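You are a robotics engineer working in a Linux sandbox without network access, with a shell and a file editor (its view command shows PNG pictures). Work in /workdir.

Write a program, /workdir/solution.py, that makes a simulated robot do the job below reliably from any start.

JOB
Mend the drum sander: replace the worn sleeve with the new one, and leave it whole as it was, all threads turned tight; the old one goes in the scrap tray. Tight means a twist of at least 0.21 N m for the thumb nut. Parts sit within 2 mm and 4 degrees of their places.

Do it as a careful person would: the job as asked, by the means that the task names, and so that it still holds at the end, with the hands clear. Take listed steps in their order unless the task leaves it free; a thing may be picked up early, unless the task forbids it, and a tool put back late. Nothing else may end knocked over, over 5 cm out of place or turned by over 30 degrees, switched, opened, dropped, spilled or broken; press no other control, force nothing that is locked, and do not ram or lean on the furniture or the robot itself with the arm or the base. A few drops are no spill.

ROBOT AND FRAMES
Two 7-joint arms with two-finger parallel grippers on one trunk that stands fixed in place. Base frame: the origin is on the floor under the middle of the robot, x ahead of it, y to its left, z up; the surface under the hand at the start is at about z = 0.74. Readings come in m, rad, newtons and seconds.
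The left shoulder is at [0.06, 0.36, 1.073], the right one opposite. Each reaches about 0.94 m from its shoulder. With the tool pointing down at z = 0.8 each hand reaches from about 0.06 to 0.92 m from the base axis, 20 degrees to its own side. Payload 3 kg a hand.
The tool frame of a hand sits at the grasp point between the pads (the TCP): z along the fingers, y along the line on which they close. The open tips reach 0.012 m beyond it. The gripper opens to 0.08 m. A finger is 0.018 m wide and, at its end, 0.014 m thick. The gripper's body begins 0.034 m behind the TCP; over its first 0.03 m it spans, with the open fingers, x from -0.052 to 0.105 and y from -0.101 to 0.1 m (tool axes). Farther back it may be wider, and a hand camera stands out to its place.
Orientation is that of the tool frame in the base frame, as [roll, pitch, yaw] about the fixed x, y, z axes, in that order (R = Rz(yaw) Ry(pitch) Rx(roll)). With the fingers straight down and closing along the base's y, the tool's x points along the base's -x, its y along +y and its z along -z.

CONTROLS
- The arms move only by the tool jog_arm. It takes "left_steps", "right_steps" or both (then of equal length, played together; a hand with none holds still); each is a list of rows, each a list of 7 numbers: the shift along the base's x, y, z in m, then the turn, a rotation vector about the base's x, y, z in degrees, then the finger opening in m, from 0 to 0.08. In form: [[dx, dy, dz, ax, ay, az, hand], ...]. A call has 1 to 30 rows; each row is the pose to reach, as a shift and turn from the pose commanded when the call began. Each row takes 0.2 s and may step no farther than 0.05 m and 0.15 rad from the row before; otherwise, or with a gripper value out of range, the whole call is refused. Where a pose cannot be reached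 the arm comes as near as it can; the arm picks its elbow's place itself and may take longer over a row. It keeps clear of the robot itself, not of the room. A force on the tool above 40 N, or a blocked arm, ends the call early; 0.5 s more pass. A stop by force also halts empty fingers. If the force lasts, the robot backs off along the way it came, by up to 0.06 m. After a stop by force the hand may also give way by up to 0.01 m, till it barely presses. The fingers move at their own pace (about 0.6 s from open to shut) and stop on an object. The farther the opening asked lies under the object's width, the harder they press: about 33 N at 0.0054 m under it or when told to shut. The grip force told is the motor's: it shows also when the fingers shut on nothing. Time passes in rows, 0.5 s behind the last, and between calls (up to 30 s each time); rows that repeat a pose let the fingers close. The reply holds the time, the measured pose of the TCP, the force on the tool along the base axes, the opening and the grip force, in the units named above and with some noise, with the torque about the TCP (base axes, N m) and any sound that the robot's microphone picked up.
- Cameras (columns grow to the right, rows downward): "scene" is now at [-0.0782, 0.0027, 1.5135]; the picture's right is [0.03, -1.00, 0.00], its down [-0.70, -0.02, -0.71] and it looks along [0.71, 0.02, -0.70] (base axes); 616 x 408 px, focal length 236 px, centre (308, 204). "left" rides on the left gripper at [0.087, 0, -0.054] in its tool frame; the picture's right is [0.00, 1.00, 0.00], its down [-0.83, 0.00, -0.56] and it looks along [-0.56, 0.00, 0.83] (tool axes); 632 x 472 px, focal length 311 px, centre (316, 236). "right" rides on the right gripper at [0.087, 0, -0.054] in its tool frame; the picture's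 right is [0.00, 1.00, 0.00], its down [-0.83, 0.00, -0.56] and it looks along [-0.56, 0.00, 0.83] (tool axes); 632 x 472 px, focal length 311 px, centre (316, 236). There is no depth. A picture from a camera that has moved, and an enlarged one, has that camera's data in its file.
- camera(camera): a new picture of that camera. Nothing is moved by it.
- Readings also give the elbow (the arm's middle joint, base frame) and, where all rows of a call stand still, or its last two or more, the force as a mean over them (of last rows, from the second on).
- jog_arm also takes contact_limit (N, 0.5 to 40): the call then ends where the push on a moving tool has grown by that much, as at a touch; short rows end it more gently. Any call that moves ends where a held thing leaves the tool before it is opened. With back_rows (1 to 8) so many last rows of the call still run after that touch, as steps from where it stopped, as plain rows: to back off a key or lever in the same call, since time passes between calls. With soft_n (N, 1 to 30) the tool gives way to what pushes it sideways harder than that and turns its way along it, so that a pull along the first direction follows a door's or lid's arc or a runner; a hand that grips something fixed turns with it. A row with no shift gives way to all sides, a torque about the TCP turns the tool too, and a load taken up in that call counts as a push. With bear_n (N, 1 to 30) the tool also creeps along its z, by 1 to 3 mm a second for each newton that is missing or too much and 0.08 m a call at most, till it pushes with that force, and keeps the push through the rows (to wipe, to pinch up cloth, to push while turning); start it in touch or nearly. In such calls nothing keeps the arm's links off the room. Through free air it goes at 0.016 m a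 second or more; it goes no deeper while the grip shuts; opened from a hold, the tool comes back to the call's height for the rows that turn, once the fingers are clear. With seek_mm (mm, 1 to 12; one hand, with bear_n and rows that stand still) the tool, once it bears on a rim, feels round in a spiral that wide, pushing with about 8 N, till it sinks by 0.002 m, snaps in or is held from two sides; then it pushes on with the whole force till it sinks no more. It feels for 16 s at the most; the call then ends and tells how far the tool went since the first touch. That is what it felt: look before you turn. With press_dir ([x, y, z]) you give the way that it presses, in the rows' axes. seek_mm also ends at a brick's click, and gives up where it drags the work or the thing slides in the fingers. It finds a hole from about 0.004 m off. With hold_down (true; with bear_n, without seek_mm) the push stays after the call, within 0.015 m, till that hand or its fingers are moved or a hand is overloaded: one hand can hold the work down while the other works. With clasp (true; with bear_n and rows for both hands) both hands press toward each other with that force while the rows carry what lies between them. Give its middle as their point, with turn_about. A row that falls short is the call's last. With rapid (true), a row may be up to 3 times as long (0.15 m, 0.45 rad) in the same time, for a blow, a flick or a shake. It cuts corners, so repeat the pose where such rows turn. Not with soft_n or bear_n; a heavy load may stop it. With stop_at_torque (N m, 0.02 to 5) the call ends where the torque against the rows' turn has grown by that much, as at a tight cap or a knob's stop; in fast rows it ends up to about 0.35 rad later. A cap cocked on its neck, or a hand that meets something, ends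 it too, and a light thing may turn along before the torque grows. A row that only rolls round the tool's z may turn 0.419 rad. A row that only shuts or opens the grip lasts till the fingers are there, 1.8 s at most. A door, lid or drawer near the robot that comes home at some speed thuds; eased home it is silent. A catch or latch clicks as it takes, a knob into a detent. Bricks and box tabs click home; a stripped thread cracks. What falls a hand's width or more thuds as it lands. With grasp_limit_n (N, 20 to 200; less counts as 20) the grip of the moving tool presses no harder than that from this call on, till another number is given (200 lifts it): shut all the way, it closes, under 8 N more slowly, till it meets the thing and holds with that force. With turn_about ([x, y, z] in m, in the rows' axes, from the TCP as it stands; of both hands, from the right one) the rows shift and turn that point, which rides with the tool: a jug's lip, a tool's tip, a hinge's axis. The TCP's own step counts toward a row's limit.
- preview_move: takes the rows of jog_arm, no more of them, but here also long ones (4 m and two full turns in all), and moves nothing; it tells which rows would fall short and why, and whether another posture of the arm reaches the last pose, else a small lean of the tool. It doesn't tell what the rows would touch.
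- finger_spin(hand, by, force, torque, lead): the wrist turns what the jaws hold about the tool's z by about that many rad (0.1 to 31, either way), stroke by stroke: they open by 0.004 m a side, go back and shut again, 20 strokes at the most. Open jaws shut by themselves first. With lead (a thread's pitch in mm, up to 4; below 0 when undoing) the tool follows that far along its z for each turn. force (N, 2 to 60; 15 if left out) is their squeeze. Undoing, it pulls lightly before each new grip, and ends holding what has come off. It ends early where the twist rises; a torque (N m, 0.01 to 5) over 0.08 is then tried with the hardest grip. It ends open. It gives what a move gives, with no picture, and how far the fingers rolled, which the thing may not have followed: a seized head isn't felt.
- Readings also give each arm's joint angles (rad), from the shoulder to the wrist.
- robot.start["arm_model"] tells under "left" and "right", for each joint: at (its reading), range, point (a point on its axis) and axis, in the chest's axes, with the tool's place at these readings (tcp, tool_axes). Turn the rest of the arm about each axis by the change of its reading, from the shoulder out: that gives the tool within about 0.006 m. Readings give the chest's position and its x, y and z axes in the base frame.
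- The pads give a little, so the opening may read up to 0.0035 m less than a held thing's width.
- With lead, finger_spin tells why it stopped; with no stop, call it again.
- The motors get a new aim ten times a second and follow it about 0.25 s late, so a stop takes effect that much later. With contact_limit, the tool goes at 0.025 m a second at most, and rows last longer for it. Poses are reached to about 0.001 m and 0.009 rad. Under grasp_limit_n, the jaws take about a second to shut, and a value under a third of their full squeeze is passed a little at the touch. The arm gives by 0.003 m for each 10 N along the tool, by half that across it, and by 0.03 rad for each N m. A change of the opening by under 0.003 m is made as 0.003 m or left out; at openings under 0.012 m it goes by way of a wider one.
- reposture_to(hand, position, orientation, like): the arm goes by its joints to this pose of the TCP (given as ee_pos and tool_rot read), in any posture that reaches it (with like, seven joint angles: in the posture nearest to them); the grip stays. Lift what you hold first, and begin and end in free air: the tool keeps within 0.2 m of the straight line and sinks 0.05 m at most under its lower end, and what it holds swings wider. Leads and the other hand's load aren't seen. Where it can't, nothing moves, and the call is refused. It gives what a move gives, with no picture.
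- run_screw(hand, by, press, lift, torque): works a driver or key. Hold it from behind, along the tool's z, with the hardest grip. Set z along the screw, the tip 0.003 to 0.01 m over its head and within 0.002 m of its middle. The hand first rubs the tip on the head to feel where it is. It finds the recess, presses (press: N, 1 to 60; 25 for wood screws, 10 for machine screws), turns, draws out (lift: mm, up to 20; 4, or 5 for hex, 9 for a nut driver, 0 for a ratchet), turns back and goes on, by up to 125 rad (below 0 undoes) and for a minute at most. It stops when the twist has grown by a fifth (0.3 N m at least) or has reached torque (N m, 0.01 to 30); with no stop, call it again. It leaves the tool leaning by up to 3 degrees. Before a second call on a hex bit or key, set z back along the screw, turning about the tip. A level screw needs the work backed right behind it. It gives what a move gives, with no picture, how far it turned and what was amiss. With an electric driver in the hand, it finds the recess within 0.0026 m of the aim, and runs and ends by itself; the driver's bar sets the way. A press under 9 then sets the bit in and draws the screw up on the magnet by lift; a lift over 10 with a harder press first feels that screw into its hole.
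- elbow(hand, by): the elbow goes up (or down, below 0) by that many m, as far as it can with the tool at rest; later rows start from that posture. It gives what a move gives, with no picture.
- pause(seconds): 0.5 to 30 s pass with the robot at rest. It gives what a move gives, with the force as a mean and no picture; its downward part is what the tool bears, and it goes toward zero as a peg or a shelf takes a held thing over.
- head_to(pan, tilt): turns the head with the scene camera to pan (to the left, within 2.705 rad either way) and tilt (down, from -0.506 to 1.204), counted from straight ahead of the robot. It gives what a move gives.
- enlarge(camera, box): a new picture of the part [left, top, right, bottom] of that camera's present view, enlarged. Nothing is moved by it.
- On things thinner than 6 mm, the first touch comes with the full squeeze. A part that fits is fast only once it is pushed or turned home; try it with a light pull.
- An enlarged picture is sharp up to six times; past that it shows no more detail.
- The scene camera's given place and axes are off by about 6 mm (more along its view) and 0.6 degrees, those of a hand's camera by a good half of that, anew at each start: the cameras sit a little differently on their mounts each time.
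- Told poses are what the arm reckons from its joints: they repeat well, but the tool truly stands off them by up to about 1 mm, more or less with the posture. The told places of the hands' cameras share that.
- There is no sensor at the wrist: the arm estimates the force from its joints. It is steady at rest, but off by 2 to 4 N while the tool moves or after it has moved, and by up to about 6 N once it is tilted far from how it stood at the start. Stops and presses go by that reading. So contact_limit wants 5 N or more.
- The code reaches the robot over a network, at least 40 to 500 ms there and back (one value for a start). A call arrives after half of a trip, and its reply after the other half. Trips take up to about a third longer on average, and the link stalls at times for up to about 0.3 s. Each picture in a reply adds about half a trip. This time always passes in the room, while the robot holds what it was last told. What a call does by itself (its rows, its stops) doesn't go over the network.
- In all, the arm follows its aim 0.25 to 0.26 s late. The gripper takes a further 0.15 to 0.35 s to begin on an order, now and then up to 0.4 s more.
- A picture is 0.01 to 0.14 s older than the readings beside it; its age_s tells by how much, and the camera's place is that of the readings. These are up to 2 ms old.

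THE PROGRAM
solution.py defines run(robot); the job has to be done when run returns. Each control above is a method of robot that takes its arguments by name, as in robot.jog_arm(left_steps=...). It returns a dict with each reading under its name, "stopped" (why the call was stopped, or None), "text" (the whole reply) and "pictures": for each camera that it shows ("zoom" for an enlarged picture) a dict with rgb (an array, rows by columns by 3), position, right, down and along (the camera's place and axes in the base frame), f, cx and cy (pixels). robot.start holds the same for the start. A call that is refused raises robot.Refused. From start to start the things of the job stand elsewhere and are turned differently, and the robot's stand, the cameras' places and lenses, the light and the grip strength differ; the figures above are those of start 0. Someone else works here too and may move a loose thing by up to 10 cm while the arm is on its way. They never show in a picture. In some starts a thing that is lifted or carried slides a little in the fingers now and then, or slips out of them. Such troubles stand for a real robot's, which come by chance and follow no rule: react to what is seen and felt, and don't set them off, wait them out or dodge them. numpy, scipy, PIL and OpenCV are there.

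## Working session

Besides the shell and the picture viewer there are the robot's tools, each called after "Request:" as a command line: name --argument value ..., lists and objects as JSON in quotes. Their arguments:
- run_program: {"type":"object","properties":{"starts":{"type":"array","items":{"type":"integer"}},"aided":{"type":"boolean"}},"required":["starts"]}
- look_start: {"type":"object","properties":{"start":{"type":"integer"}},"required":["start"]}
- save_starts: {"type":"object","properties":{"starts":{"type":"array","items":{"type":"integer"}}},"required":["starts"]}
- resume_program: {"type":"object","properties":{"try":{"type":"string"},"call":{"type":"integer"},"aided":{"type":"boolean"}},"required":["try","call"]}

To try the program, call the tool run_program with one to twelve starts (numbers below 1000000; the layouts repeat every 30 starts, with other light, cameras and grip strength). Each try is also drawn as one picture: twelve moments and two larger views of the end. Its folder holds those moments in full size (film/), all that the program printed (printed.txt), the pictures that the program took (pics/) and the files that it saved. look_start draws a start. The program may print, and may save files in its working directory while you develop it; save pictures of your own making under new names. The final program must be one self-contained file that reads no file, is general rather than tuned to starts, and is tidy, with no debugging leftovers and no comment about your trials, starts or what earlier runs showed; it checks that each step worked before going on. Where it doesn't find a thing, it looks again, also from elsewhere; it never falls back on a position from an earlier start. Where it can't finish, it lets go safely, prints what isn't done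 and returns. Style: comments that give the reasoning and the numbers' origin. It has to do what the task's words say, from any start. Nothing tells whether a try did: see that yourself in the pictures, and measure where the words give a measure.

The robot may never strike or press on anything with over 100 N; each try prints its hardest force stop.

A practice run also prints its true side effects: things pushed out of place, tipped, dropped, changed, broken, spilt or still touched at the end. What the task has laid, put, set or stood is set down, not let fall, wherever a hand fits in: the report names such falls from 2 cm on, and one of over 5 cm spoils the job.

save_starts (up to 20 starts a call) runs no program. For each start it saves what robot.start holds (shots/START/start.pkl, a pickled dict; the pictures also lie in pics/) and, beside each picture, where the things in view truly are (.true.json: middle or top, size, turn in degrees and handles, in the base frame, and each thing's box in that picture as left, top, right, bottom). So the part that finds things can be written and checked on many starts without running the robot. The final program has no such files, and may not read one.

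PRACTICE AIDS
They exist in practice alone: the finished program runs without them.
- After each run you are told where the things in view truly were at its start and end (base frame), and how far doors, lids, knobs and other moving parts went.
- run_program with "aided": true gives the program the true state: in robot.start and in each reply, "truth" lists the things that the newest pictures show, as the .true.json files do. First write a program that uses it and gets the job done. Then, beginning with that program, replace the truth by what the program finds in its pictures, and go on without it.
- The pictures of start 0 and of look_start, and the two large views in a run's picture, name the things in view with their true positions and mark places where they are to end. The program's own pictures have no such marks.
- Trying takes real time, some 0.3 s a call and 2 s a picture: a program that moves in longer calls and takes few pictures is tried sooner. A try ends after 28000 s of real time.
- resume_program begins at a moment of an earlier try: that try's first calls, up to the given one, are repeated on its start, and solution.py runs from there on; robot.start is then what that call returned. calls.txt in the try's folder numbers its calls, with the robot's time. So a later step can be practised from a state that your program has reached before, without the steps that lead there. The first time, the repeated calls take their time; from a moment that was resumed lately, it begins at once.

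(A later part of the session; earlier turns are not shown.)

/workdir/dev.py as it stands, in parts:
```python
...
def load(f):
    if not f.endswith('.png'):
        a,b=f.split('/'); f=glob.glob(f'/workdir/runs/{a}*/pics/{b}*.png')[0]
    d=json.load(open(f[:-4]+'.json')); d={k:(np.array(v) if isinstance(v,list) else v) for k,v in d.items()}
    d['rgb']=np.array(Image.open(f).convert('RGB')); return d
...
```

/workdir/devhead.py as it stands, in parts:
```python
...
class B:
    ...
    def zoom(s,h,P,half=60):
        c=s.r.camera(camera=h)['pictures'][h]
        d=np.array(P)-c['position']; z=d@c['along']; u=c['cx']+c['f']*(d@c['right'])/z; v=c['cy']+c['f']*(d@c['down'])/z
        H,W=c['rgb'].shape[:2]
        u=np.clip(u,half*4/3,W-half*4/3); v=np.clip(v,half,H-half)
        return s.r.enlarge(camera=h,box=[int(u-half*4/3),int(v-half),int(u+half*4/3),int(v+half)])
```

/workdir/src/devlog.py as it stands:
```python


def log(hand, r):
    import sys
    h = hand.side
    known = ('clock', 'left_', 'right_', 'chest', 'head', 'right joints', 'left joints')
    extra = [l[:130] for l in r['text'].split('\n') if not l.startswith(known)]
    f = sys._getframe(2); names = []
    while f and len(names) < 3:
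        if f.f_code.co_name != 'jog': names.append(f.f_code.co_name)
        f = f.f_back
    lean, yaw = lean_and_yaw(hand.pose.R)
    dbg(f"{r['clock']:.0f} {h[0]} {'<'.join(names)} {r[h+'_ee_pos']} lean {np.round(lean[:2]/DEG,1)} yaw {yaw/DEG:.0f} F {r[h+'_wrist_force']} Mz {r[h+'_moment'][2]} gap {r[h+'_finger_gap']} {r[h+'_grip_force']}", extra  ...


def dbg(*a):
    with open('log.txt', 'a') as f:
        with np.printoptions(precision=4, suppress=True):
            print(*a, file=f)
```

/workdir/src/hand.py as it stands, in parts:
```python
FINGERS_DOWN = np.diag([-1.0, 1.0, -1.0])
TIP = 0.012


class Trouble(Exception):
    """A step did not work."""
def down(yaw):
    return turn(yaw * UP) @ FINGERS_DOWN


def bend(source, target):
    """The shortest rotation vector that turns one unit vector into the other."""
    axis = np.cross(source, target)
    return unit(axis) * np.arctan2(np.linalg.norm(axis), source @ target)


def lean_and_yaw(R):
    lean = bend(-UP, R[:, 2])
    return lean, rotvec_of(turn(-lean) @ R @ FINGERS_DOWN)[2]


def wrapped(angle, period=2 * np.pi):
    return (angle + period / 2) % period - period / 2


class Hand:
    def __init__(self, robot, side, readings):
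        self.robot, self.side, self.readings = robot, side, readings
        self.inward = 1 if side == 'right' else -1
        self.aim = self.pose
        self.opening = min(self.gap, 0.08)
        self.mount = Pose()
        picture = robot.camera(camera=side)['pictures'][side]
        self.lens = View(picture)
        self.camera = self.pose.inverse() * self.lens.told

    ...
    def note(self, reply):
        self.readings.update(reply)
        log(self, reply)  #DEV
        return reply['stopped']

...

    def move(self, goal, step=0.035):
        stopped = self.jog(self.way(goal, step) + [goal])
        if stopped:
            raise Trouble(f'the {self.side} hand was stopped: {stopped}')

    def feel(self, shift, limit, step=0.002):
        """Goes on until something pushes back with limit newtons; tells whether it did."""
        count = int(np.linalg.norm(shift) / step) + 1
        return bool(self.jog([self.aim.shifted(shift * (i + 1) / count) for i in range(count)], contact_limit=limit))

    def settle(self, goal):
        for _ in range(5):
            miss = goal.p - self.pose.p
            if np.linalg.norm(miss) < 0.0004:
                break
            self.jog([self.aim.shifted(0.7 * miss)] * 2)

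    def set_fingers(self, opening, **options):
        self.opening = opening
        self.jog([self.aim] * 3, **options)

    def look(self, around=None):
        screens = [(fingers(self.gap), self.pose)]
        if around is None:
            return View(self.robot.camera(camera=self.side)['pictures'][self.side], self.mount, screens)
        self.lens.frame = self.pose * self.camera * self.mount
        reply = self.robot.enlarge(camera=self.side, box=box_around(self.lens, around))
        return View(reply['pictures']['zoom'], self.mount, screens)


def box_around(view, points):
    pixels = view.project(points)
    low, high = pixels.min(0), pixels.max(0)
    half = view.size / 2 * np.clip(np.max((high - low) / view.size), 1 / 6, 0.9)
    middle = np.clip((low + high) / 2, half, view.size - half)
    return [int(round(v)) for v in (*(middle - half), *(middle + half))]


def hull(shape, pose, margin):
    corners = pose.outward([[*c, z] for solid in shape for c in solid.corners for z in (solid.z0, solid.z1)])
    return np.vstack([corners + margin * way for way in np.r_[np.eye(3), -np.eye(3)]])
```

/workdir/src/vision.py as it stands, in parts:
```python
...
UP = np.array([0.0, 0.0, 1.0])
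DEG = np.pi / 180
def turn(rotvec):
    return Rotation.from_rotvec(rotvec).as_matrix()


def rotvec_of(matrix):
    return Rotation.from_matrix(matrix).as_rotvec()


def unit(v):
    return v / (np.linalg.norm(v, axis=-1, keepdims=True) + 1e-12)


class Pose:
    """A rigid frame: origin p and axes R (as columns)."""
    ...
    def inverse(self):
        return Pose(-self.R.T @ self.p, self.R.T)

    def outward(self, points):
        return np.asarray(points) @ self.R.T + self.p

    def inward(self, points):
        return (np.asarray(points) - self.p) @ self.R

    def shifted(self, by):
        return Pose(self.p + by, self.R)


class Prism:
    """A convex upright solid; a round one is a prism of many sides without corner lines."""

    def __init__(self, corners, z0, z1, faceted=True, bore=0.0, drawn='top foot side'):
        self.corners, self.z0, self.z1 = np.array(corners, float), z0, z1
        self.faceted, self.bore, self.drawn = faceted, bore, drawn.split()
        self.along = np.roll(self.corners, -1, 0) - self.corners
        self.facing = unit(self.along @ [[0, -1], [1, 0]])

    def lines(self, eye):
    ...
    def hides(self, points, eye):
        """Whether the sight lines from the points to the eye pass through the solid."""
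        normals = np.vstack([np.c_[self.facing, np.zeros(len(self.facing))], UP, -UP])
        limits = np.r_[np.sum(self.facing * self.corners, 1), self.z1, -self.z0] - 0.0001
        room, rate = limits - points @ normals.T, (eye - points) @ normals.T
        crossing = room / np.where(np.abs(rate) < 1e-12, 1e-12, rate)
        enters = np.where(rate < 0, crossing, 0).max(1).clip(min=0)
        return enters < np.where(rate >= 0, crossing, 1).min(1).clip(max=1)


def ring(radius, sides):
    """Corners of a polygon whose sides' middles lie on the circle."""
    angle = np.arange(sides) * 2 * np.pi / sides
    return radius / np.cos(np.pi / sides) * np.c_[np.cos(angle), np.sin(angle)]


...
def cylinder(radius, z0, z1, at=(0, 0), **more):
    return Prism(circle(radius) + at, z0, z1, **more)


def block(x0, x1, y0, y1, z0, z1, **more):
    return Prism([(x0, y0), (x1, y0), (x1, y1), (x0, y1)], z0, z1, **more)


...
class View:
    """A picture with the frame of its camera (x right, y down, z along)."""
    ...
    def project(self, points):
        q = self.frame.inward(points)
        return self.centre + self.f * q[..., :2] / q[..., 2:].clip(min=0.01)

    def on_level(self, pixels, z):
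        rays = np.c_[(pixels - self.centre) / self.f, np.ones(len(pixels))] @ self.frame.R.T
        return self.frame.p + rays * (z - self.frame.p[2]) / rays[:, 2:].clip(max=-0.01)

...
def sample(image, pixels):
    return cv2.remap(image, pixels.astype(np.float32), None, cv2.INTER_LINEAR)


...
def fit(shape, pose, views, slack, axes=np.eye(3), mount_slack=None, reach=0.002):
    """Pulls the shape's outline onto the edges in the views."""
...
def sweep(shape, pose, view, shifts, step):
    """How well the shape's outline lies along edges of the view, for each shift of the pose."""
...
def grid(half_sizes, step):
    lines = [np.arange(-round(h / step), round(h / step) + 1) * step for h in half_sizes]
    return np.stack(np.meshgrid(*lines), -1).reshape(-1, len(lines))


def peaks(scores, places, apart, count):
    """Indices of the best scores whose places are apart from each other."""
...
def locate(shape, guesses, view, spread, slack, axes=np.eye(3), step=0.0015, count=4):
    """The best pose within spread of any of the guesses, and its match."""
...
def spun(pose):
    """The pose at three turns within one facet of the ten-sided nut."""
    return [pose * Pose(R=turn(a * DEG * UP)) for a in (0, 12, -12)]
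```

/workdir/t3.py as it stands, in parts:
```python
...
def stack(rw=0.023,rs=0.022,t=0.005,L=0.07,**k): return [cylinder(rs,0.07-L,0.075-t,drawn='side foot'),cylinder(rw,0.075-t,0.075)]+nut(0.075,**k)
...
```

View /workdir/pics/a.png

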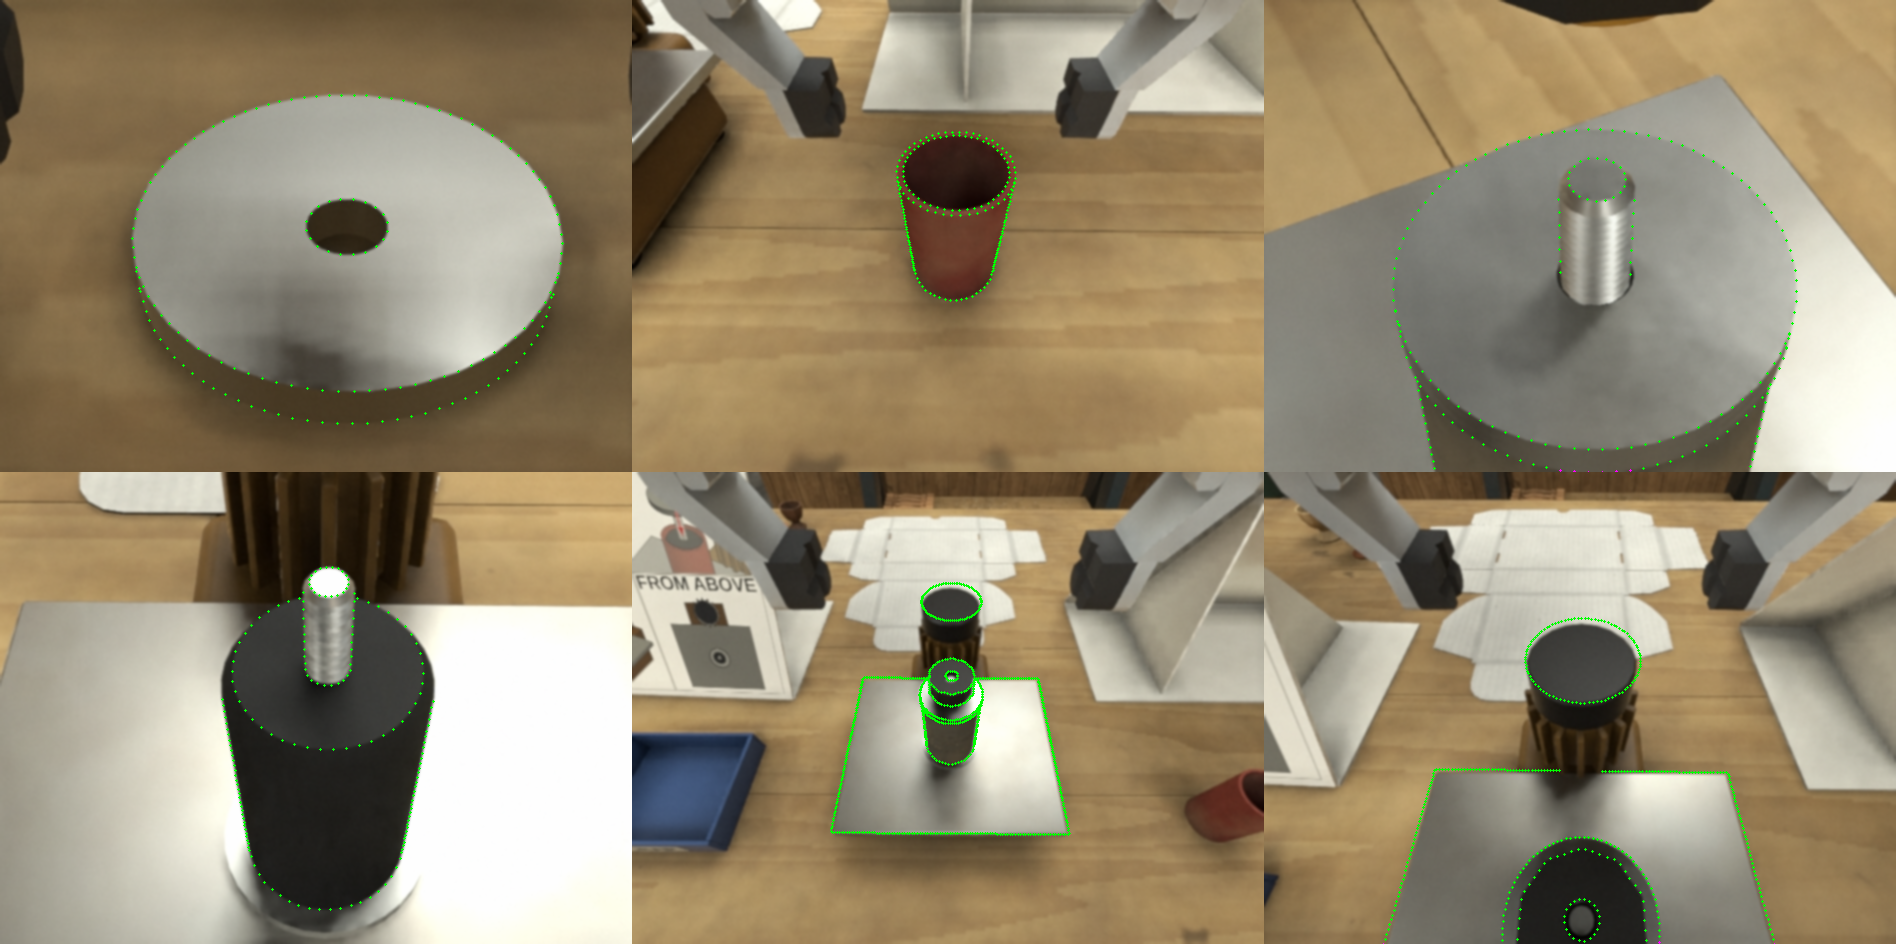

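```bash
cd /workdir; python - <<'EOF'
s=open('src/vision.py').read()
s=s.replace("""        self.along = np.roll(self.corners, -1, 0) - self.corners
        self.facing = unit(self.along @ [[0, -1], [1, 0]])
""","""        self.facing = unit((np.roll(self.corners, -1, 0) - self.corners) @ [[0, -1], [1, 0]])
        self.normals = np.vstack([np.c_[self.facing, np.zeros(len(self.facing))], UP, -UP])
        self.limits = np.r_[np.sum(self.facing * self.corners, 1), z1, -z0]

    def distance(self, points):
        \"\"\"A lower bound on the points' distance from the solid, below 0 inside it.\"\"\"
        return (points @ self.normals.T - self.limits).max(1).min()
""")
s=s.replace("""        normals = np.vstack([np.c_[self.facing, np.zeros(len(self.facing))], UP, -UP])
        limits = np.r_[np.sum(self.facing * self.corners, 1), self.z1, -self.z0] - 0.0001
        room, rate = limits - points @ normals.T, (eye - points) @ normals.T
""","""        room, rate = self.limits - 0.0001 - points @ self.normals.T, (eye - points) @ self.normals.T
""")
s=s.replace("faceted=True, ","").replace("self.faceted, self.bore, self.drawn = faceted, bore,","self.bore, self.drawn = bore,")
open('src/vision.py','w').write(s)
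s=open('src/hand.py').read()
s=s.replace("""    def move(self, goal, step=0.035):
""","""    def stretch(self, pose):
        \"\"\"How far the wrist is from the shoulder with the tool at this pose.\"\"\"
        x, y, z = pose.inward(self.shoulder)
        return np.hypot(np.hypot(x, y) - 0.088, z + 0.207)

    def within_reach(self, pose):
        \"\"\"The pose, drawn level toward the shoulder as far as the arm needs.\"\"\"
        home = unit((self.shoulder - pose.p) * [1, 1, 0])
        return pose.shifted(1.2 * home * max(0, self.stretch(pose) - REACH + 0.002))

    def move(self, goal, step=0.035):
        if self.stretch(goal) > REACH:
            raise Trouble(f'a pose is beyond the reach of the {self.side} hand')
""")
s=s.replace("TIP = 0.012\n","TIP = 0.012\nREACH = 0.715\n")
s=s.replace("""        self.aim = self.pose
        self.opening""","""        self.shoulder = np.array([0.06, -0.36 * self.inward, 1.073])
        self.aim = self.pose
        self.opening""")
open('src/hand.py','w').write(s)
EOF
cat > src/parts.py <<'EOF'


BENCH_Z = 0.74
SEAT = 0.056
TABLE_TOP = -0.004
STUD_TOP = 0.091
PITCH = 1.25
TIGHT = 0.4
GOOD = 0.6


def sleeve_shape(z=0.0):
    return [cylinder(0.022, z, z + 0.07, bore=0.0196)]


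def washer_shape(z=0.0):
    return [cylinder(0.02293, z, z + 0.005, bore=0.0044)]


def nut_shape(z=0.0):
    return [Prism(ring(0.0152, 10), z + 0.006, z + 0.02, bore=0.0042), cylinder(0.009, z, z + 0.006, bore=0.0042)]


STUD = [cylinder(0.00395, 0.069, 0.0895, drawn='side foot'), cylinder(0.003, 0.0895, STUD_TOP, drawn='top')]
DRUM = [cylinder(0.019, 0, 0.0665, drawn='side foot'), cylinder(0.0168, 0.0665, 0.069, drawn='top')] + STUD
HOUSING = [block(-0.08, 0.08, -0.095, 0.095, -SEAT, TABLE_TOP, drawn='top'),
           cylinder(0.027, -SEAT, 0.072, at=(0.103, 0), drawn='top')]
STACK = sleeve_shape() + washer_shape(0.07) + nut_shape(0.075)
STANDS = [block(0.06, 0.33, 0.17, 0.62, -SEAT, 0.21), block(0.09, 0.30, -0.62, -0.175, -SEAT, 0.21)]
TRAY = [block(-0.055, 0.055, -0.065, 0.065, 0, 0.03)]
TRAY_FLOOR = 0.004


def is_red(rgb):
    return rgb[..., 0] > 1.7 * rgb[..., 1]


def is_blue(rgb):
    return (rgb[..., 2] > 1.3 * rgb[..., 0] + 3) & (rgb[..., 2] > 1.1 * rgb[..., 1])


def is_dark(rgb):
    return (rgb[..., 0] < 0.75 * np.percentile(rgb[..., 0], 70)) & ~is_red(rgb)


def is_any(rgb):
    return ~is_red(rgb)


@dataclass(frozen=True, eq=False)
class Part:
    name: str
    shape: list
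    width: float
    height: float
    seat: float
    hold: float
    squeeze: float
    coloured: Callable

    def guesses(self, pose):
        return spun(pose) if self is NUT else [pose]

    def slack(self, shift, tilt):
        return [*shift, *tilt, 1.0 if self is NUT else 1e-6]


NUT = Part('thumb nut', nut_shape(), 0.032, 0.02, 0.075, 0.016, 35, is_dark)
WASHER = Part('clamp washer', washer_shape(), 0.046, 0.005, 0.07, 0.0125, 35, is_any)
WORN = Part('worn sleeve', sleeve_shape(), 0.044, 0.07, 0.0, 0.061, 25, is_dark)
NEW = Part('new sleeve', sleeve_shape(), 0.044, 0.07, 0.0, 0.061, 25, is_red)
BENEATH = {NUT: DRUM + sleeve_shape() + washer_shape(0.07), WASHER: DRUM + sleeve_shape(), WORN: DRUM, NEW: DRUM}
EOF
cat > src/job.py <<'EOF'


def hand_points(gap):
    boxes = [((-0.052, 0.04), (-0.101, 0.101), (-0.11, -0.034)), ((0.04, 0.105), (-0.03, 0.03), (-0.11, -0.034))]
    for s in (-1, 1):
        boxes += [((-0.009, 0.009), (s * gap / 2, s * (gap / 2 + 0.015)), (-0.005, TIP)),
                  ((-0.01, 0.01), (s * gap / 2, s * (gap / 2 + 0.03)), (-0.034, -0.012))]
    lines = [[np.linspace(a, b, int(abs(b - a) / 0.014) + 2) for a, b in box] for box in boxes]
    return np.vstack([np.stack(np.meshgrid(*three), -1).reshape(-1, 3) for three in lines])


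def clearance(points, obstacles):
    return min(solid.distance(pose.inward(points)) for shape, pose in obstacles for solid in shape)


class Job:
    def __init__(self, robot):
        self.robot = robot
        readings = dict(robot.start)
        readings.update(robot.pause(seconds=0.5))  #DEV
        self.hands = [Hand(robot, side, readings) for side in ('left', 'right')]
        self.scene = None
        self.scene_mount = Pose()
        self.sander = None
        self.tray = None
        self.seat_z = {}
        self.loose = {}
        self.active = None

    @property
    def bench_z(self):
        return self.sander.p[2] - SEAT

    # Getting about

    def rise(self, hand, part=None):
        """Goes straight up till the fingers and what they hold pass over the spindle."""
        z = self.sander.p[2] + STUD_TOP + (0.015 + part.hold if part in (WORN, NEW) else 0.042)
        if hand.aim.p[2] < z - 0.003:
            hand.move(Pose([*hand.aim.p[:2], z], hand.aim.R), 0.025)
        return z

    def travel(self, hand, goal, part=None):
        for other in self.hands:
            if other is not hand and other is self.active:
                self.rest(other)
        self.active = hand
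        if np.linalg.norm((goal.p - hand.aim.p)[:2]) > 0.02 or np.linalg.norm(rotvec_of(goal.R @ hand.aim.R.T)) > 0.1:
            z = self.rise(hand, part)
            if goal.p[2] < z - 0.003:
                hand.move(Pose([*goal.p[:2], z], goal.R), 0.025)
        hand.move(goal, 0.025)

    def rest(self, hand):
        if self.sander is not None:
            self.rise(hand)
        hand.move(Pose([0.45, -0.42 * hand.inward, 1.08], down(0)))
        self.active = None

    def nearest_hand(self, *points):
        return min(self.hands, key=lambda hand: max(hand.stretch(Pose(p, down(0))) for p in points))

    def obstacles(self, but=None):
        things = [(part.shape, pose) for part, pose in self.loose.items() if part is not but]
        return things + [(HOUSING + STACK + STANDS, self.sander)] + ([(TRAY, self.tray)] if self.tray else [])

    def free_pose(self, hand, point, part):
        """The upright hand at this point, turned as little as it takes to keep 2 cm from all around."""
        points, obstacles = hand_points(part.width + 0.02), self.obstacles(but=part)
        poses = [Pose(point, down(yaw * DEG * hand.inward)) for yaw in sorted(range(-75, 196, 15), key=abs)]
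        rooms = [min(clearance(pose.outward(points), obstacles), 0.02) for pose in poses]
        return poses[np.argmax(rooms)], max(rooms)

    # Looking

    def look_scene(self, around=None):
        if around is None:
            self.scene = View(self.robot.camera(camera='scene')['pictures']['scene'], self.scene_mount)
            return self.scene
        reply = self.robot.enlarge(camera='scene', box=box_around(self.scene, around))
        return View(reply['pictures']['zoom'], self.scene_mount)

    def look_bench(self):
        middle = self.sander.p * [1, 1, 0] if self.sander else np.array([0.68, 0, 0])
        return self.look_scene(hull([block(-0.27, 0.15, -0.45, 0.45, BENCH_Z, BENCH_Z + 0.12)], Pose(middle), 0))

    def find_sander(self):
        for pan in (0, 0.25, -0.25):
            self.robot.head_to(pan=pan, tilt=0.8)
            self.look_scene()
            view = self.look_bench()
            guesses = [Pose([0.68, pan, BENCH_Z + SEAT], turn(yaw * DEG * UP)) for yaw in range(-40, 41, 8)]
            pose, match = locate(HOUSING + STACK, guesses, view, [0.2, 0.3, 0], [0.02, 0.02, 0.001, 1e-3, 1e-3, 0.1], step=0.006)
            dbg('sander', pose.p, rotvec_of(pose.R), match)  #DEV
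            if match > GOOD:
                self.sander = Pose(pose.p, turn(rotvec_of(pose.R) * UP))
                return
        raise Trouble('the sander is not to be seen')

    def calibrate(self, hand):
        nut = NUT.seat + 0.01
        for back, side in ((0.06, 0.0), (0.03, 0.05), (0.09, -0.03)):
            self.travel(hand, hand.within_reach(Pose(self.sander.p + [-back, -side * hand.inward, nut + 0.1], down(0))))
            far = hand.look()
            pose, match = locate(HOUSING + STACK, [self.sander], far, [0.045, 0.045, 0.015], [0.01] * 3 + [0.006, 0.006, 0.05], step=0.003)
            dbg('far', pose.p, rotvec_of(pose.R), match)  #DEV
            if match > GOOD:
                break
        else:
            raise Trouble(f'the {hand.side} camera does not find the sander')
        heading = turn(rotvec_of(pose.R) * UP)
        views, places = [far], [pose.p]
        for yaw in (-50, 205, 125, 40):
            hand.move(Pose(places[0] + (nut + 0.04) * UP, down(yaw * DEG * hand.inward)))
            view = hand.look(hull(STACK, Pose(places[0]), 0.012))
            seen, match = locate(STACK, spun(Pose(places[0])), view, [0.024, 0.024, 0.006], [0.01] * 3 + [0.006, 0.006, 1])
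            dbg('near', seen.p, match)  #DEV
            if match > GOOD:
                views, places, pose = views + [view], places + [seen.p], seen
        if len(views) < 4:
            raise Trouble(f'the {hand.side} camera does not see the spindle clearly')
        # place as seen = true place - camera axes * camera's offset
        rows = np.vstack([np.c_[np.eye(3), -view.told.R] for view in views[1:]])
        axis = np.linalg.lstsq(rows, np.concatenate(places[1:]) - np.tile(places[0], len(views) - 1), rcond=0.1)[0][:3] + places[0]
        hand.opening = 0.015
        hand.move(Pose(axis + (nut + 0.04) * UP, hand.aim.R))
        self.touch(hand, 0.04)
        axis[2] = hand.pose.p[2] - TIP - NUT.seat - NUT.height
        offset = np.mean([(axis - place) @ view.told.R for view, place in zip(views[1:], places[1:])], 0)
        for view in views:
            view.frame = view.told * Pose(offset)
        pose, match = fit(STACK, Pose(axis, turn(rotvec_of(pose.R) * UP)), views, [0.003, 0.003, 1e-6, 0.001, 0.001, 1],
                          mount_slack=[0.004] * 3 + [0.006] * 3, reach=0.0015)
        hand.mount = far.told.inverse() * far.frame
        dbg('calibrated', hand.side, pose.p, match, hand.mount.p, rotvec_of(hand.mount.R))  #DEV
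        if np.linalg.norm(hand.mount.p) > 0.02:
            raise Trouble('the nut was not felt where it was seen')
        self.seat_z[hand] = pose.p[2]
        self.scene_mount = self.scene_mount.shifted((pose.p - self.sander.p) @ self.scene.told.R)
        self.sander = Pose(pose.p, heading)
        self.rise(hand)

    def touch(self, hand, depth):
        """Lowers the hand onto something. The force reading drifts, so a stop counts once it comes twice."""
        lowest, last = hand.aim.p[2] - depth, np.inf
        for _ in range(6):
            if not hand.feel((lowest - hand.aim.p[2]) * UP, 6, 0.001):
                break
            if abs(hand.pose.p[2] - last) < 0.0008:
                return
            last = hand.pose.p[2]
            hand.move(hand.aim.shifted(0.002 * UP))
        raise Trouble('nothing was felt under the hand')

    def work_pose(self, hand, height):
        return Pose([*self.sander.p[:2], self.seat_z[hand] + height], down(45 * DEG * hand.inward))

    def seat_pose(self, hand, height=0.0):
        return Pose([*self.sander.p[:2], self.seat_z[hand] + height])

    def find_spindle(self, hand, shape, held=()):
        guess = self.seat_pose(hand)
        for spread in (0.006, 0.03, 0.11):
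            view = hand.look(hull(shape, guess, spread))
            view.screens += held
            pose, match = locate(shape, [guess], view, [spread, spread, 0], [0.005, 0.005, 1e-4, 1e-3, 1e-3, 1e-6], step=max(0.001, spread / 40))
            dbg('spindle', pose.p, pose.p - guess.p, match)  #DEV
            if match > GOOD:
                view.screens += [([solid for solid in shape if solid not in DRUM], pose)]
                stud, match = fit(DRUM, pose, [view], [0.001, 0.001, 1e-6, 1e-6, 1e-6, 1e-6], reach=0.001)
                dbg('  stud', stud.p - guess.p, match)  #DEV
                self.sander = Pose([*(stud if match > GOOD else pose).p[:2], self.sander.p[2]], self.sander.R)
                return
        raise Trouble('the spindle does not look as it should')

    def on_spindle(self, hand, part):
        """The part's pose if it sits on the spindle, else None."""
        guess = self.seat_pose(hand, part.seat + (0.004 if part is NUT else 0))
        view = hand.look(hull(part.shape, guess, 0.014))
        view.screens += [(STUD, self.seat_pose(hand))] if part is not NUT else []
        pose, match = locate(part.shape, part.guesses(guess), view, [0.003, 0.003, 0.006 if part is NUT else 0.001],
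                             part.slack([0.001, 0.001, 0.003], [0.003, 0.003]), step=0.001)
        dbg('on_spindle', part.name, pose.p - self.seat_pose(hand, part.seat).p, match)  #DEV
        return pose if match > GOOD else None

    def in_hand(self, hand, part):
        """The pose of the held part in the tool frame."""
        self.check_held(hand, part)
        grip = hand.pose * Pose(R=FINGERS_DOWN)
        for tilts, spread in (((0,), 0.006), (range(-40, 41, 8), 0.012)):
            guesses = [grip * Pose(R=turn([0, tilt * DEG, 0])) * Pose(-part.hold * UP) for tilt in tilts]
            view = hand.look(np.vstack([hull(part.shape, guess, spread) for guess in guesses]))
            pose, match = locate(part.shape, [g for guess in guesses for g in part.guesses(guess)], view, [spread, 0.001, spread],
                                 part.slack([0.005, 0.001, 0.005], [0.01, 0.2]), grip.R, step=0.001)
            held = hand.pose.inverse() * pose
            dbg('in_hand', part.name, held.p - part.hold * UP, held.R[:2, 2] / DEG, match, truth(part, pose))  #DEV
            if match > GOOD:
                return Pose(held.p, turn(bend(-UP, held.R[:, 2])) @ FINGERS_DOWN)
        raise Trouble(f'the {part.name} is not to be made out in the fingers')

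    def check_held(self, hand, part):
        if abs(hand.gap - part.width + 0.001) > 0.004:
            raise Trouble(f'the {part.name} is not in the fingers')

    def find_tray(self, view):
        count, labels, stats, _ = cv2.connectedComponentsWithStats(is_blue(view.rgb).astype(np.uint8))
        for label in 1 + np.argsort(-stats[1:, cv2.CC_STAT_AREA])[:3]:
            points = view.on_level(np.argwhere(labels == label)[:, ::-1], self.bench_z + 0.02)
            middle, sides, angle = cv2.minAreaRect((1000 * points[:, :2]).astype(np.float32))
            dbg('tray', middle, sides, angle)  #DEV
            if 90 < min(sides) and max(sides) < 175:
                self.tray = Pose([middle[0] / 1000, middle[1] / 1000, self.bench_z], turn(wrapped(angle * DEG, np.pi / 2) * UP))
                return True
        return False

    def search(self, part, view, middle, spread, step):
        guess = Pose([*middle[:2], self.bench_z])
        shifts = grid([*spread, 0], step)
        tint = cv2.blur(part.coloured(view.rgb).astype(np.float32), (7, 7))
        shifts = shifts[sample(tint, view.project(guess.p + part.height / 2 * UP + shifts)[:, None])[:, 0] > 0.5]
        if not len(shifts):
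            return None
        scores = sweep(part.shape, guess, view, shifts, step)
        fits = [locate(part.shape, part.guesses(guess.shifted(shifts[i])), view, [2 * step, 2 * step, 0],
                       part.slack([0.005, 0.005, 0.0005], [0.003, 0.003]), step=step / 2, count=1) for i in peaks(scores, shifts, 0.01, 5)]
        pose, match = max(fits, key=lambda result: result[1], default=(guess, 0))
        dbg('search', part.name, pose.p, [round(float(m), 2) for _, m in fits], truth(part, pose))  #DEV
        return pose if match > GOOD else None

    def parking_place(self, hand, part):
        view = self.look_bench()
        self.find_tray(view)
        sleeve = self.search(NEW, view, self.sander.p - [0.08, 0, 0], [0.22, 0.45], 0.004)
        if sleeve:
            self.loose[NEW] = sleeve
        cell = 0.005
        places = grid([0.35, 0.35, 0], cell) + [*self.sander.p[:2], self.bench_z]
        side = round(len(places) ** 0.5)
        colour = np.log(sample(view.rgb, view.project(places).reshape(side, side, 2)) + 5)
        change = colour - np.median(colour[colour[..., 0] > colour[..., 2] + 0.3], 0)
        bare = (np.ptp(change, axis=2) < 0.3) & (np.abs(change[..., 1]) < 0.5)
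        room = cell * cv2.distanceTransform(cv2.medianBlur(bare.astype(np.uint8), 3), cv2.DIST_L2, 5).ravel()
        cv2.imwrite(f'bare_{part.name[:5]}.png', np.hstack([np.exp(colour)[..., ::-1], np.dstack([bare * 255] * 3)]))  #DEV
        cost = np.linalg.norm(places - self.sander.p, axis=1) - 2 * room.clip(max=0.08)
        for i in np.argsort(cost):
            if room[i] > 0.045 and hand.stretch(Pose(places[i], down(0))) < REACH - 0.03:
                pose, free = self.free_pose(hand, places[i] + part.hold * UP, part)
                if free >= 0.02:
                    dbg('parking', places[i] - self.sander.p, room[i])  #DEV
                    return places[i], pose.R
        raise Trouble(f'there is no free place for the {part.name}')

    # Handling

    def grip(self, hand, part, goal):
        """From just above, goes down round the part and shuts the fingers on it."""
        if hand.feel(goal.p + 0.002 * UP - hand.aim.p, 10, 0.004):
            raise Trouble(f'the fingers met something on the way to the {part.name}')
        hand.settle(goal)
        hand.set_fingers(0.0, grasp_limit_n=part.squeeze)
        self.check_held(hand, part)

    def set_down(self, hand, part, place, R):
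        upright = Pose(place, R @ FINGERS_DOWN)
        self.travel(hand, Pose(place + (part.hold + 0.04) * UP, R), part)
        goal = upright * self.in_hand(hand, part).inverse()
        hand.move(goal.shifted(0.005 * UP), 0.015)
        for _ in range(3):
            if hand.feel(goal.p - 0.004 * UP - hand.aim.p, 6, 0.001) and hand.pose.p[2] < goal.p[2] + 0.0025:
                break
        self.check_held(hand, part)
        hand.set_fingers(part.width + 0.02)
        self.loose[part] = Pose(place)
        self.rise(hand)

    def unscrew(self, hand, pose):
        force = 25
        for _ in range(8):
            goal = Pose(pose.p + (NUT.hold + 0.002) * UP, down(lean_and_yaw(hand.aim.R)[1]))
            hand.move(goal, 0.01)
            hand.settle(goal)
            hand.spin(by=-4 * np.pi, force=force, lead=-PITCH)
            if hand.opening == 0:
                return
            hand.move(self.work_pose(hand, STUD_TOP + 0.03))
            before, pose = pose, self.on_spindle(hand, NUT)
            if pose is None:
                break
            if pose.p[2] < before.p[2] + 0.001:
                force = 60
        raise Trouble('the thumb nut did not come off in the fingers')

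    def take_off(self, hand, part):
        """Lifts the part off the spindle; False if it is no longer there."""
        hand.opening = part.width + 0.02
        self.travel(hand, self.work_pose(hand, STUD_TOP + 0.03))
        pose = self.on_spindle(hand, part)
        if pose is None:
            self.find_spindle(hand, BENEATH[part])
            return False
        if part is NUT:
            self.unscrew(hand, pose)
        else:
            self.grip(hand, part, Pose([*pose.p[:2], self.seat_z[hand] + part.seat + part.hold], hand.aim.R))
        if hand.feel((self.seat_z[hand] + STUD_TOP + part.hold + 0.008 - hand.aim.p[2]) * UP, 30, 0.004):
            raise Trouble(f'the {part.name} did not come off')
        self.check_held(hand, part)
        self.rise(hand, part)
        self.in_hand(hand, part)
        return True

    def lay_aside(self, part):
        hand = self.nearest_hand(self.sander.p)
        if self.take_off(hand, part):
            self.set_down(hand, part, *self.parking_place(hand, part))

    def scrap_worn(self):
        if not self.find_tray(self.look_bench()):
            raise Trouble('the scrap tray is not to be seen')
        hand = self.nearest_hand(self.sander.p, self.tray.p)
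        if not self.take_off(hand, WORN):
            hand = self.fetch(WORN, self.tray.p)
        self.travel(hand, Pose(self.tray.p + 0.2 * UP, down(0)), WORN)
        self.find_tray(hand.look())
        self.set_down(hand, WORN, self.tray.p + TRAY_FLOOR * UP, down(0))

    def fetch(self, part, bound_for):
        pose = self.search(part, self.look_bench(), self.sander.p - [0.08, 0, 0], [0.22, 0.45], 0.004)
        if pose is None:
            raise Trouble(f'the {part.name} is not to be seen')
        hand = self.nearest_hand(pose.p, bound_for)
        hand.opening = part.width + 0.02
        goal, _ = self.free_pose(hand, pose.p + part.hold * UP, part)
        above = (part.height - part.hold + TIP + 0.015) * UP
        self.travel(hand, goal.shifted(above))
        pose = self.search(part, hand.look(hull(part.shape, pose, 0.02)), pose.p, [0.02, 0.02], 0.0015)
        if pose is None:
            raise Trouble(f'the {part.name} is no longer where it was')
        goal = Pose(pose.p + part.hold * UP, goal.R)
        hand.move(goal.shifted(above - 0.008 * UP))
        self.grip(hand, part, goal)
        self.loose.pop(part, None)
        return hand

    def put_on(self, part):
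        hand = self.fetch(part, self.sander.p)
        self.travel(hand, self.work_pose(hand, STUD_TOP + part.hold + (0.015 if part is NEW else 0.03)), part)
        home = part.seat + (0.008 if part is NUT else 0)
        for _ in range(4):
            held = self.in_hand(hand, part)
            self.find_spindle(hand, BENEATH[part], [(part.shape, hand.pose * held)])
            goal = self.work_pose(hand, home) * Pose(R=FINGERS_DOWN) * held.inverse()
            mouth = goal.shifted(((0.069 if part is NEW else STUD_TOP) + 0.003 - home) * UP)
            above = Pose([*mouth.p[:2], hand.aim.p[2]], mouth.R)
            hand.move(above)
            hand.move(mouth, 0.01)
            hand.settle(mouth)
            for _ in range(5):
                before = hand.pose.p[2]
                stopped = hand.feel((goal.p[2] - 0.003 - hand.aim.p[2]) * UP, 20 if part is NEW else 7, 0.003 if part is NEW else 0.0015)
                if not stopped or hand.pose.p[2] < goal.p[2] + 0.002 or hand.pose.p[2] > before - 0.001:
                    break
            self.check_held(hand, part)
            dbg('inserted', part.name, hand.pose.p - goal.p)  #DEV
            if hand.pose.p[2] < goal.p[2] + 0.003:
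                break
            hand.move(above, 0.01)
        else:
            raise Trouble(f'the {part.name} does not go onto the spindle')
        hand.set_fingers(part.width + 0.016)
        hand.move(Pose(self.work_pose(hand, STUD_TOP + 0.03).p, hand.aim.R), 0.015)
        if self.on_spindle(hand, part) is None:
            raise Trouble(f'the {part.name} is not on its seat')

    def tighten(self):
        hand = self.nearest_hand(self.sander.p)
        hand.opening = NUT.width + 0.016
        confirmed = 0
        for _ in range(10):
            self.travel(hand, self.work_pose(hand, STUD_TOP + 0.03))
            pose = self.on_spindle(hand, NUT)
            if pose is None:
                raise Trouble('the thumb nut is not on the spindle')
            if confirmed >= 2 and pose.p[2] < self.seat_z[hand] + NUT.seat + 0.0012:
                return
            goal = Pose(pose.p + NUT.hold * UP, hand.aim.R)
            hand.move(goal, 0.01)
            hand.settle(goal)
            why = hand.spin(by=6 * np.pi, force=20, lead=PITCH, torque=TIGHT)
            confirmed = confirmed + 1 if 'torque asked' in (why or '') else 0
        raise Trouble('the thumb nut does not come tight')

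    def let_go(self):
        hand = self.active
        if hand:
            hand.set_fingers(0.07)
            self.rise(hand)


def run(robot):
    robot = Spy(robot)  #DEV
    job = Job(robot)
    for hand in job.hands:
        job.rest(hand)
    job.find_sander()
    for hand in sorted(job.hands, key=lambda hand: hand is job.nearest_hand(job.sander.p)):
        job.calibrate(hand)
    steps = [lambda: job.lay_aside(NUT), lambda: job.lay_aside(WASHER), job.scrap_worn,
             lambda: job.put_on(NEW), lambda: job.put_on(WASHER), lambda: job.put_on(NUT), job.tighten]
    for step in steps:
        for _ in range(2):
            try:
                step()
                break
            except Trouble as trouble:
                print(trouble)
                dbg('TROUBLE', trouble)  #DEV
                job.let_go()
        else:
            return
    job.rest(job.active)
    print('done')
EOF
python - <<'EOF'
s=open('/workdir/src/hand.py').read()
s=s.replace("""    def look(self""","""    def spin(self, **how):
        why = self.note(self.robot.finger_spin(hand=self.side, **how))
        self.aim = self.pose
        self.opening = 0.0 if self.readings[self.side + '_grip_force'] > 5 else self.gap
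        return why

    def look(self""")
open('/workdir/src/hand.py','w').write(s)
s=open('/workdir/src/vision.py').read()
open('/workdir/src/vision.py','w').write("from dataclasses import dataclass\nfrom typing import Callable\n\n"+s)
s=open('/workdir/src/devlog.py').read()
s=s.replace("print(*a, file=f)","print(f'[{SPY.get(\"n\", 0)}]', *a, file=f)")
s+='''

SPY = {}


class Spy:
    def __init__(self, robot):
        self._r = robot; self.start = robot.start; self.Refused = robot.Refused
        SPY.setdefault('n', 0)

    def __getattr__(self, name):
        def call(**k):
            r = getattr(self._r, name)(**k)
            SPY['n'] += 1
            for t in r.get('truth') or []:
                if 'centre' in t: SPY[t['name']] = t
            return r
        return call


def truth(part, pose):
    t = SPY.get(part.name)
    if not t: return ''
    return f"truth {t['centre']} tilt {t.get('tilt')} err {np.round(1000 * (pose.outward(part.height / 2 * UP) - t['centre']), 1)}"
'''
open('/workdir/src/devlog.py','w').write(s)
EOF
cat > build.sh <<'EOF'
#!/bin/bash
cd /workdir
if [ "$1" = final ]; then cat src/vision.py src/hand.py src/parts.py src/job.py | grep -v '#DEV' > solution.py
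else cat src/vision.py src/hand.py src/parts.py src/job.py src/devlog.py $1 > solution.py; fi
python -c "import ast;ast.parse(open('solution.py').read())"
EOF
chmod +x build.sh; ./build.sh
cat > t5.py <<'EOF'
import solution as V; from solution import *; from dev import *
import time
V.dbg=lambda *a: print(*a)
np.set_printoptions(precision=4,suppress=True,linewidth=200)
for s in (0,7,8,21):
    pic=load(sorted(glob.glob(f'runs/011_start{s}/pics/*zoom.png'))[0])
    j=Job.__new__(Job); j.sander=None;j.loose={};j.tray=None
    class R: head_to=lambda *a,**k:None
    j.robot=R(); j.look_scene=lambda a=None: View(pic)
    t=time.time(); j.find_sander(); print(time.time()-t)
    h=Hand.__new__(Hand); h.inward=1; h.shoulder=np.array([0.06,-0.36,1.073])
    j.parking_place(h,NUT); print(time.time()-t)
EOF
python t5.py
```

```text
sander [0.6512 0.0081 0.7956] [-0.      0.0001  0.0065] 0.82701826
1.5187020301818848
tray (618.283935546875, 280.7376403808594) (125.95645904541016, 129.2905731201172) 1.7393238544464111
search new sleeve [ 0.5987 -0.2439  0.7396] [0.97, 0.94, 0.65, 0.63, 0.92] 
parking [-0.16   0.    -0.056] 0.08
1.639543056488037
sander [ 0.7019 -0.0983  0.7957] [ 0.      0.0001 -0.003 ] 0.819389
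1.4540095329284668
tray (681.2542724609375, 174.06680297851562) (120.11225128173828, 106.22785949707031) 89.55789947509766
search new sleeve [ 0.5748 -0.3572  0.7397] [1.0, 1.0, 0.64, 0.65, 0.64] 
parking [-0.165  0.    -0.056] 0.08
1.5739672183990479
sander [ 0.6959 -0.0395  0.7957] [0.     0.0001 0.0147] 0.79735637
1.4412448406219482
tray (663.8827514648438, 229.99217224121094) (121.71088409423828, 125.0137710571289) 0.015647614374756813
search new sleeve [ 0.6263 -0.1814  0.7397] [0.95, 0.97, 0.57, 0.57, 0.88] 
parking [-0.155  0.    -0.056] 0.08
1.561589002609253
sander [0.7231 0.0933 0.7962] [ 0.0001 -0.     -0.0113] 0.80697095
1.360863447189331
tray (689.1622924804688, 366.0453186035156) (132.76934814453125, 126.78929901123047) 89.16695404052734
search new sleeve [ 0.6689 -0.1511  0.7402] [0.99, 0.99, 0.52, 0.56, 0.59] 
parking [-0.155  0.    -0.056] 0.0859845
2.1244795322418213[ WARN:0@1.852] global loadsave.cpp:1063 imwrite_ Unsupported depth image for selected encoder is fallbacked to CV_8U.
```

Request:
run_program --starts '[0,7,21,8]' --aided true

```text
start 0: the program ran to its end; ended at 474 s after 146 calls; force stops 0; side effects: none; picture: runs/012_start0/film.png
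truly, at the start (base frame, m): new sleeve middle [0.597, -0.259, 0.775], turned 171.0 degrees; clamp washer middle [0.65, -0.005, 0.868], turned -90.0 degrees; thumb nut middle [0.65, -0.005, 0.881], turned -90.0 degrees; worn sleeve middle [0.65, -0.005, 0.831], turned -90.0 degrees; scrap tray top [0.62, 0.265, 0.744], turned -90.0 degrees; mailer leaflet middle [0.833, -0.395, 0.873], turned 90.0 degrees; scrap tray middle [0.62, 0.265, 0.755], turned -90.0 degrees; sander leaflet middle [0.84, 0.393, 0.873], turned -92.0 degrees
truly, at the end (base frame, m): new sleeve middle [0.538, -0.217, 0.762], turned 164.0 degrees; clamp washer middle [0.495, -0.103, 0.742], turned -135.0 degrees; thumb nut middle [0.495, -0.003, 0.75], turned -133.0 degrees; worn sleeve middle [0.62, 0.266, 0.779], turned -45.0 degrees; scrap tray top [0.62, 0.265, 0.744], turned -90.0 degrees; drum sander middle [0.676, -0.005, 0.813], turned -90.0 degrees; white mailer tuck flap middle [0.847, 0.025, 0.741], turned to -0.0 degrees (shut 90.0, open 0.0); scrap tray middle [0.62, 0.265, 0.755], turned -90.0 degrees; white mailer lid middle [0.928, 0.025, 0.741], turned to -0.0 degrees (shut 90.0, open 0.0); white mailer left lid wing middle [0.926, -0.077, 0.741], turned to 0.0 degrees (shut 90.0, open 0.0); white mailer right lid wing middle [0.926, 0.128, 0.741], turned to 0.0 degrees (shut 90.0, open 0.0); white mailer back wall middle [1.012, 0.025, 0.741], turned to -0.0 degrees (shut 90.0, open 0.0); white mailer left back ear middle [1.014, -0.089, 0.741], turned to 0.0 degrees (shut 90.0, open 0.0)
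truly, parts that move: white mailer tuck flap turns from 90 (shut) to 0 (open) degrees: -0 at the start, -0 to -0 on the way, -0 at the end; white mailer lid turns from 90 (shut) to 0 (open) degrees: -0 at the start, -0 to -0 on the way, -0 at the end; white mailer left lid wing turns from 90 (shut) to 0 (open) degrees: 0 at the start, 0 to 0 on the way, 0 at the end; white mailer right lid wing turns from 90 (shut) to 0 (open) degrees: 0 at the start, 0 to 0 on the way, 0 at the end; white mailer back wall turns from 90 (shut) to 0 (open) degrees: -0 at the start, -0 to -0 on the way, -0 at the end; white mailer left back ear turns from 90 (shut) to 0 (open) degrees: 0 at the start, 0 to 0 on the way, 0 at the end; white mailer right back ear turns from 90 (shut) to 0 (open) degrees: 0 at the start, 0 to 0 on the way, 0 at the end
[ WARN:0@316.143] global loadsave.cpp:1063 imwrite_ Unsupported depth image for selected encoder is fallbacked to CV_8U.
the right hand was stopped: stopped in row 2 (right hand): the held thing left the tool; the commanded pose is now the measured one
the new sleeve is not to be made out in the fingers
the new sleeve is not to be seen

start 7: the program ran to its end; ended at 765 s after 247 calls; force stops 0; side effects: none; picture: runs/012_start7/film.png
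truly, at the start (base frame, m): new sleeve middle [0.574, -0.368, 0.775], turned 0.0 degrees; clamp washer middle [0.7, -0.105, 0.868], turned -90.0 degrees; thumb nut middle [0.7, -0.105, 0.881], turned -90.0 degrees; worn sleeve middle [0.7, -0.105, 0.831], turned -90.0 degrees; scrap tray top [0.67, 0.165, 0.744], turned -90.0 degrees; scrap tray middle [0.67, 0.165, 0.755], turned -90.0 degrees; drum sander middle [0.727, -0.105, 0.813], turned -90.0 degrees
truly, at the end (base frame, m): new sleeve middle [0.699, -0.105, 0.831], turned 42.0 degrees; clamp washer middle [0.7, -0.105, 0.868], turned -92.0 degrees; thumb nut middle [0.699, -0.105, 0.881], turned -173.0 degrees; worn sleeve middle [0.67, 0.165, 0.779], turned -45.0 degrees; scrap tray top [0.67, 0.165, 0.744], turned -90.0 degrees
truly, parts that move: white mailer tuck flap turns from 90 (shut) to 0 (open) degrees: -0 at the start, -0 to -0 on the way, -0 at the end; white mailer lid turns from 90 (shut) to 0 (open) degrees: -0 at the start, -0 to -0 on the way, -0 at the end; white mailer left lid wing turns from 90 (shut) to 0 (open) degrees: 0 at the start, 0 to 0 on the way, 0 at the end; white mailer right lid wing turns from 90 (shut) to 0 (open) degrees: 0 at the start, 0 to 0 on the way, 0 at the end; white mailer back wall turns from 90 (shut) to 0 (open) degrees: -0 at the start, -0 to -0 on the way, -0 at the end; white mailer left back ear turns from 90 (shut) to 0 (open) degrees: 0 at the start, 0 to 0 on the way, 0 at the end; white mailer right back ear turns from 90 (shut) to 0 (open) degrees: 0 at the start, 0 to 0 on the way, 0 at the end
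[ WARN:0@305.860] global loadsave.cpp:1063 imwrite_ Unsupported depth image for selected encoder is fallbacked to CV_8U.
done

start 21: the program ran to its end; ended at 557 s after 187 calls; force stops 0; side effects: none; picture: runs/012_start21/film.png
truly, at the start (base frame, m): new sleeve middle [0.648, -0.146, 0.775], turned -92.0 degrees; clamp washer middle [0.7, 0.095, 0.868], turned -90.0 degrees; thumb nut middle [0.7, 0.095, 0.881], turned -90.0 degrees; worn sleeve middle [0.7, 0.095, 0.831], turned -90.0 degrees; scrap tray top [0.67, 0.365, 0.744], turned -90.0 degrees; scrap tray middle [0.67, 0.365, 0.755], turned -90.0 degrees
truly, at the end (base frame, m): new sleeve middle [0.676, 0.114, 0.888], turned -146.0 degrees; clamp washer middle [0.545, -0.004, 0.742], turned -34.0 degrees; thumb nut middle [0.545, 0.095, 0.75], turned -43.0 degrees; worn sleeve middle [0.671, 0.365, 0.779], turned -45.0 degrees; scrap tray top [0.67, 0.365, 0.744], turned -90.0 degrees; drum sander middle [0.72, 0.1, 0.813], turned -91.0 degrees; white mailer tuck flap middle [0.897, 0.125, 0.741], turned to -0.0 degrees (shut 90.0, open 0.0); scrap tray middle [0.67, 0.365, 0.755], turned -90.0 degrees; white mailer lid middle [0.978, 0.125, 0.741], turned to -0.0 degrees (shut 90.0, open 0.0); white mailer left lid wing middle [0.976, 0.023, 0.741], turned to 0.0 degrees (shut 90.0, open 0.0); white mailer right lid wing middle [0.976, 0.228, 0.741], turned to 0.0 degrees (shut 90.0, open 0.0); white mailer back wall middle [1.062, 0.125, 0.741], turned to -0.0 degrees (shut 90.0, open 0.0); white mailer left back ear middle [1.064, 0.011, 0.741], turned to 0.0 degrees (shut 90.0, open 0.0)
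truly, parts that move: white mailer tuck flap turns from 90 (shut) to 0 (open) degrees: -0 at the start, -0 to -0 on the way, -0 at the end; white mailer lid turns from 90 (shut) to 0 (open) degrees: -0 at the start, -0 to -0 on the way, -0 at the end; white mailer left lid wing turns from 90 (shut) to 0 (open) degrees: 0 at the start, 0 to 0 on the way, 0 at the end; white mailer right lid wing turns from 90 (shut) to 0 (open) degrees: 0 at the start, 0 to 0 on the way, 0 at the end; white mailer back wall turns from 90 (shut) to 0 (open) degrees: -0 at the start, -0 to -0 on the way, -0 at the end; white mailer left back ear turns from 90 (shut) to 0 (open) degrees: 0 at the start, 0 to 0 on the way, 0 at the end; white mailer right back ear turns from 90 (shut) to 0 (open) degrees: 0 at the start, 0 to 0 on the way, 0 at the end
[ WARN:0@341.380] global loadsave.cpp:1063 imwrite_ Unsupported depth image for selected encoder is fallbacked to CV_8U.
the left hand was stopped: stopped in row 6 (left hand): the held thing left the tool; the commanded pose is now the measured one
the new sleeve does not go onto the spindle

start 8: the program ran to its end; ended at 792 s after 256 calls; force stops 0; side effects: none; picture: runs/012_start8/film.png
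truly, at the start (base frame, m): new sleeve middle [0.627, -0.199, 0.775], turned -141.0 degrees; clamp washer middle [0.7, -0.055, 0.868], turned -90.0 degrees; thumb nut middle [0.7, -0.055, 0.881], turned -90.0 degrees; worn sleeve middle [0.7, -0.055, 0.831], turned -90.0 degrees; scrap tray top [0.67, 0.215, 0.744], turned -90.0 degrees; drum sander middle [0.727, -0.055, 0.813], turned -90.0 degrees; scrap tray middle [0.67, 0.215, 0.755], turned -90.0 degrees
truly, at the end (base frame, m): new sleeve middle [0.698, -0.055, 0.831], turned -100.0 degrees; clamp washer middle [0.699, -0.055, 0.868], turned -93.0 degrees; thumb nut middle [0.699, -0.055, 0.881], turned 158.0 degrees; worn sleeve middle [0.671, 0.215, 0.779], turned -45.0 degrees; scrap tray top [0.67, 0.215, 0.744], turned -90.0 degrees; scrap tray middle [0.67, 0.215, 0.755], turned -90.0 degrees
truly, parts that move: white mailer tuck flap turns from 90 (shut) to 0 (open) degrees: -0 at the start, -0 to -0 on the way, -0 at the end; white mailer lid turns from 90 (shut) to 0 (open) degrees: -0 at the start, -0 to -0 on the way, -0 at the end; white mailer left lid wing turns from 90 (shut) to 0 (open) degrees: 0 at the start, 0 to 0 on the way, 0 at the end; white mailer right lid wing turns from 90 (shut) to 0 (open) degrees: 0 at the start, 0 to 0 on the way, 0 at the end; white mailer back wall turns from 90 (shut) to 0 (open) degrees: -0 at the start, -0 to -0 on the way, -0 at the end; white mailer left back ear turns from 90 (shut) to 0 (open) degrees: 0 at the start, 0 to 0 on the way, 0 at the end; white mailer right back ear turns from 90 (shut) to 0 (open) degrees: 0 at the start, 0 to 0 on the way, 0 at the end
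[ WARN:0@307.634] global loadsave.cpp:1063 imwrite_ Unsupported depth image for selected encoder is fallbacked to CV_8U.
the new sleeve is no longer where it was
done
```

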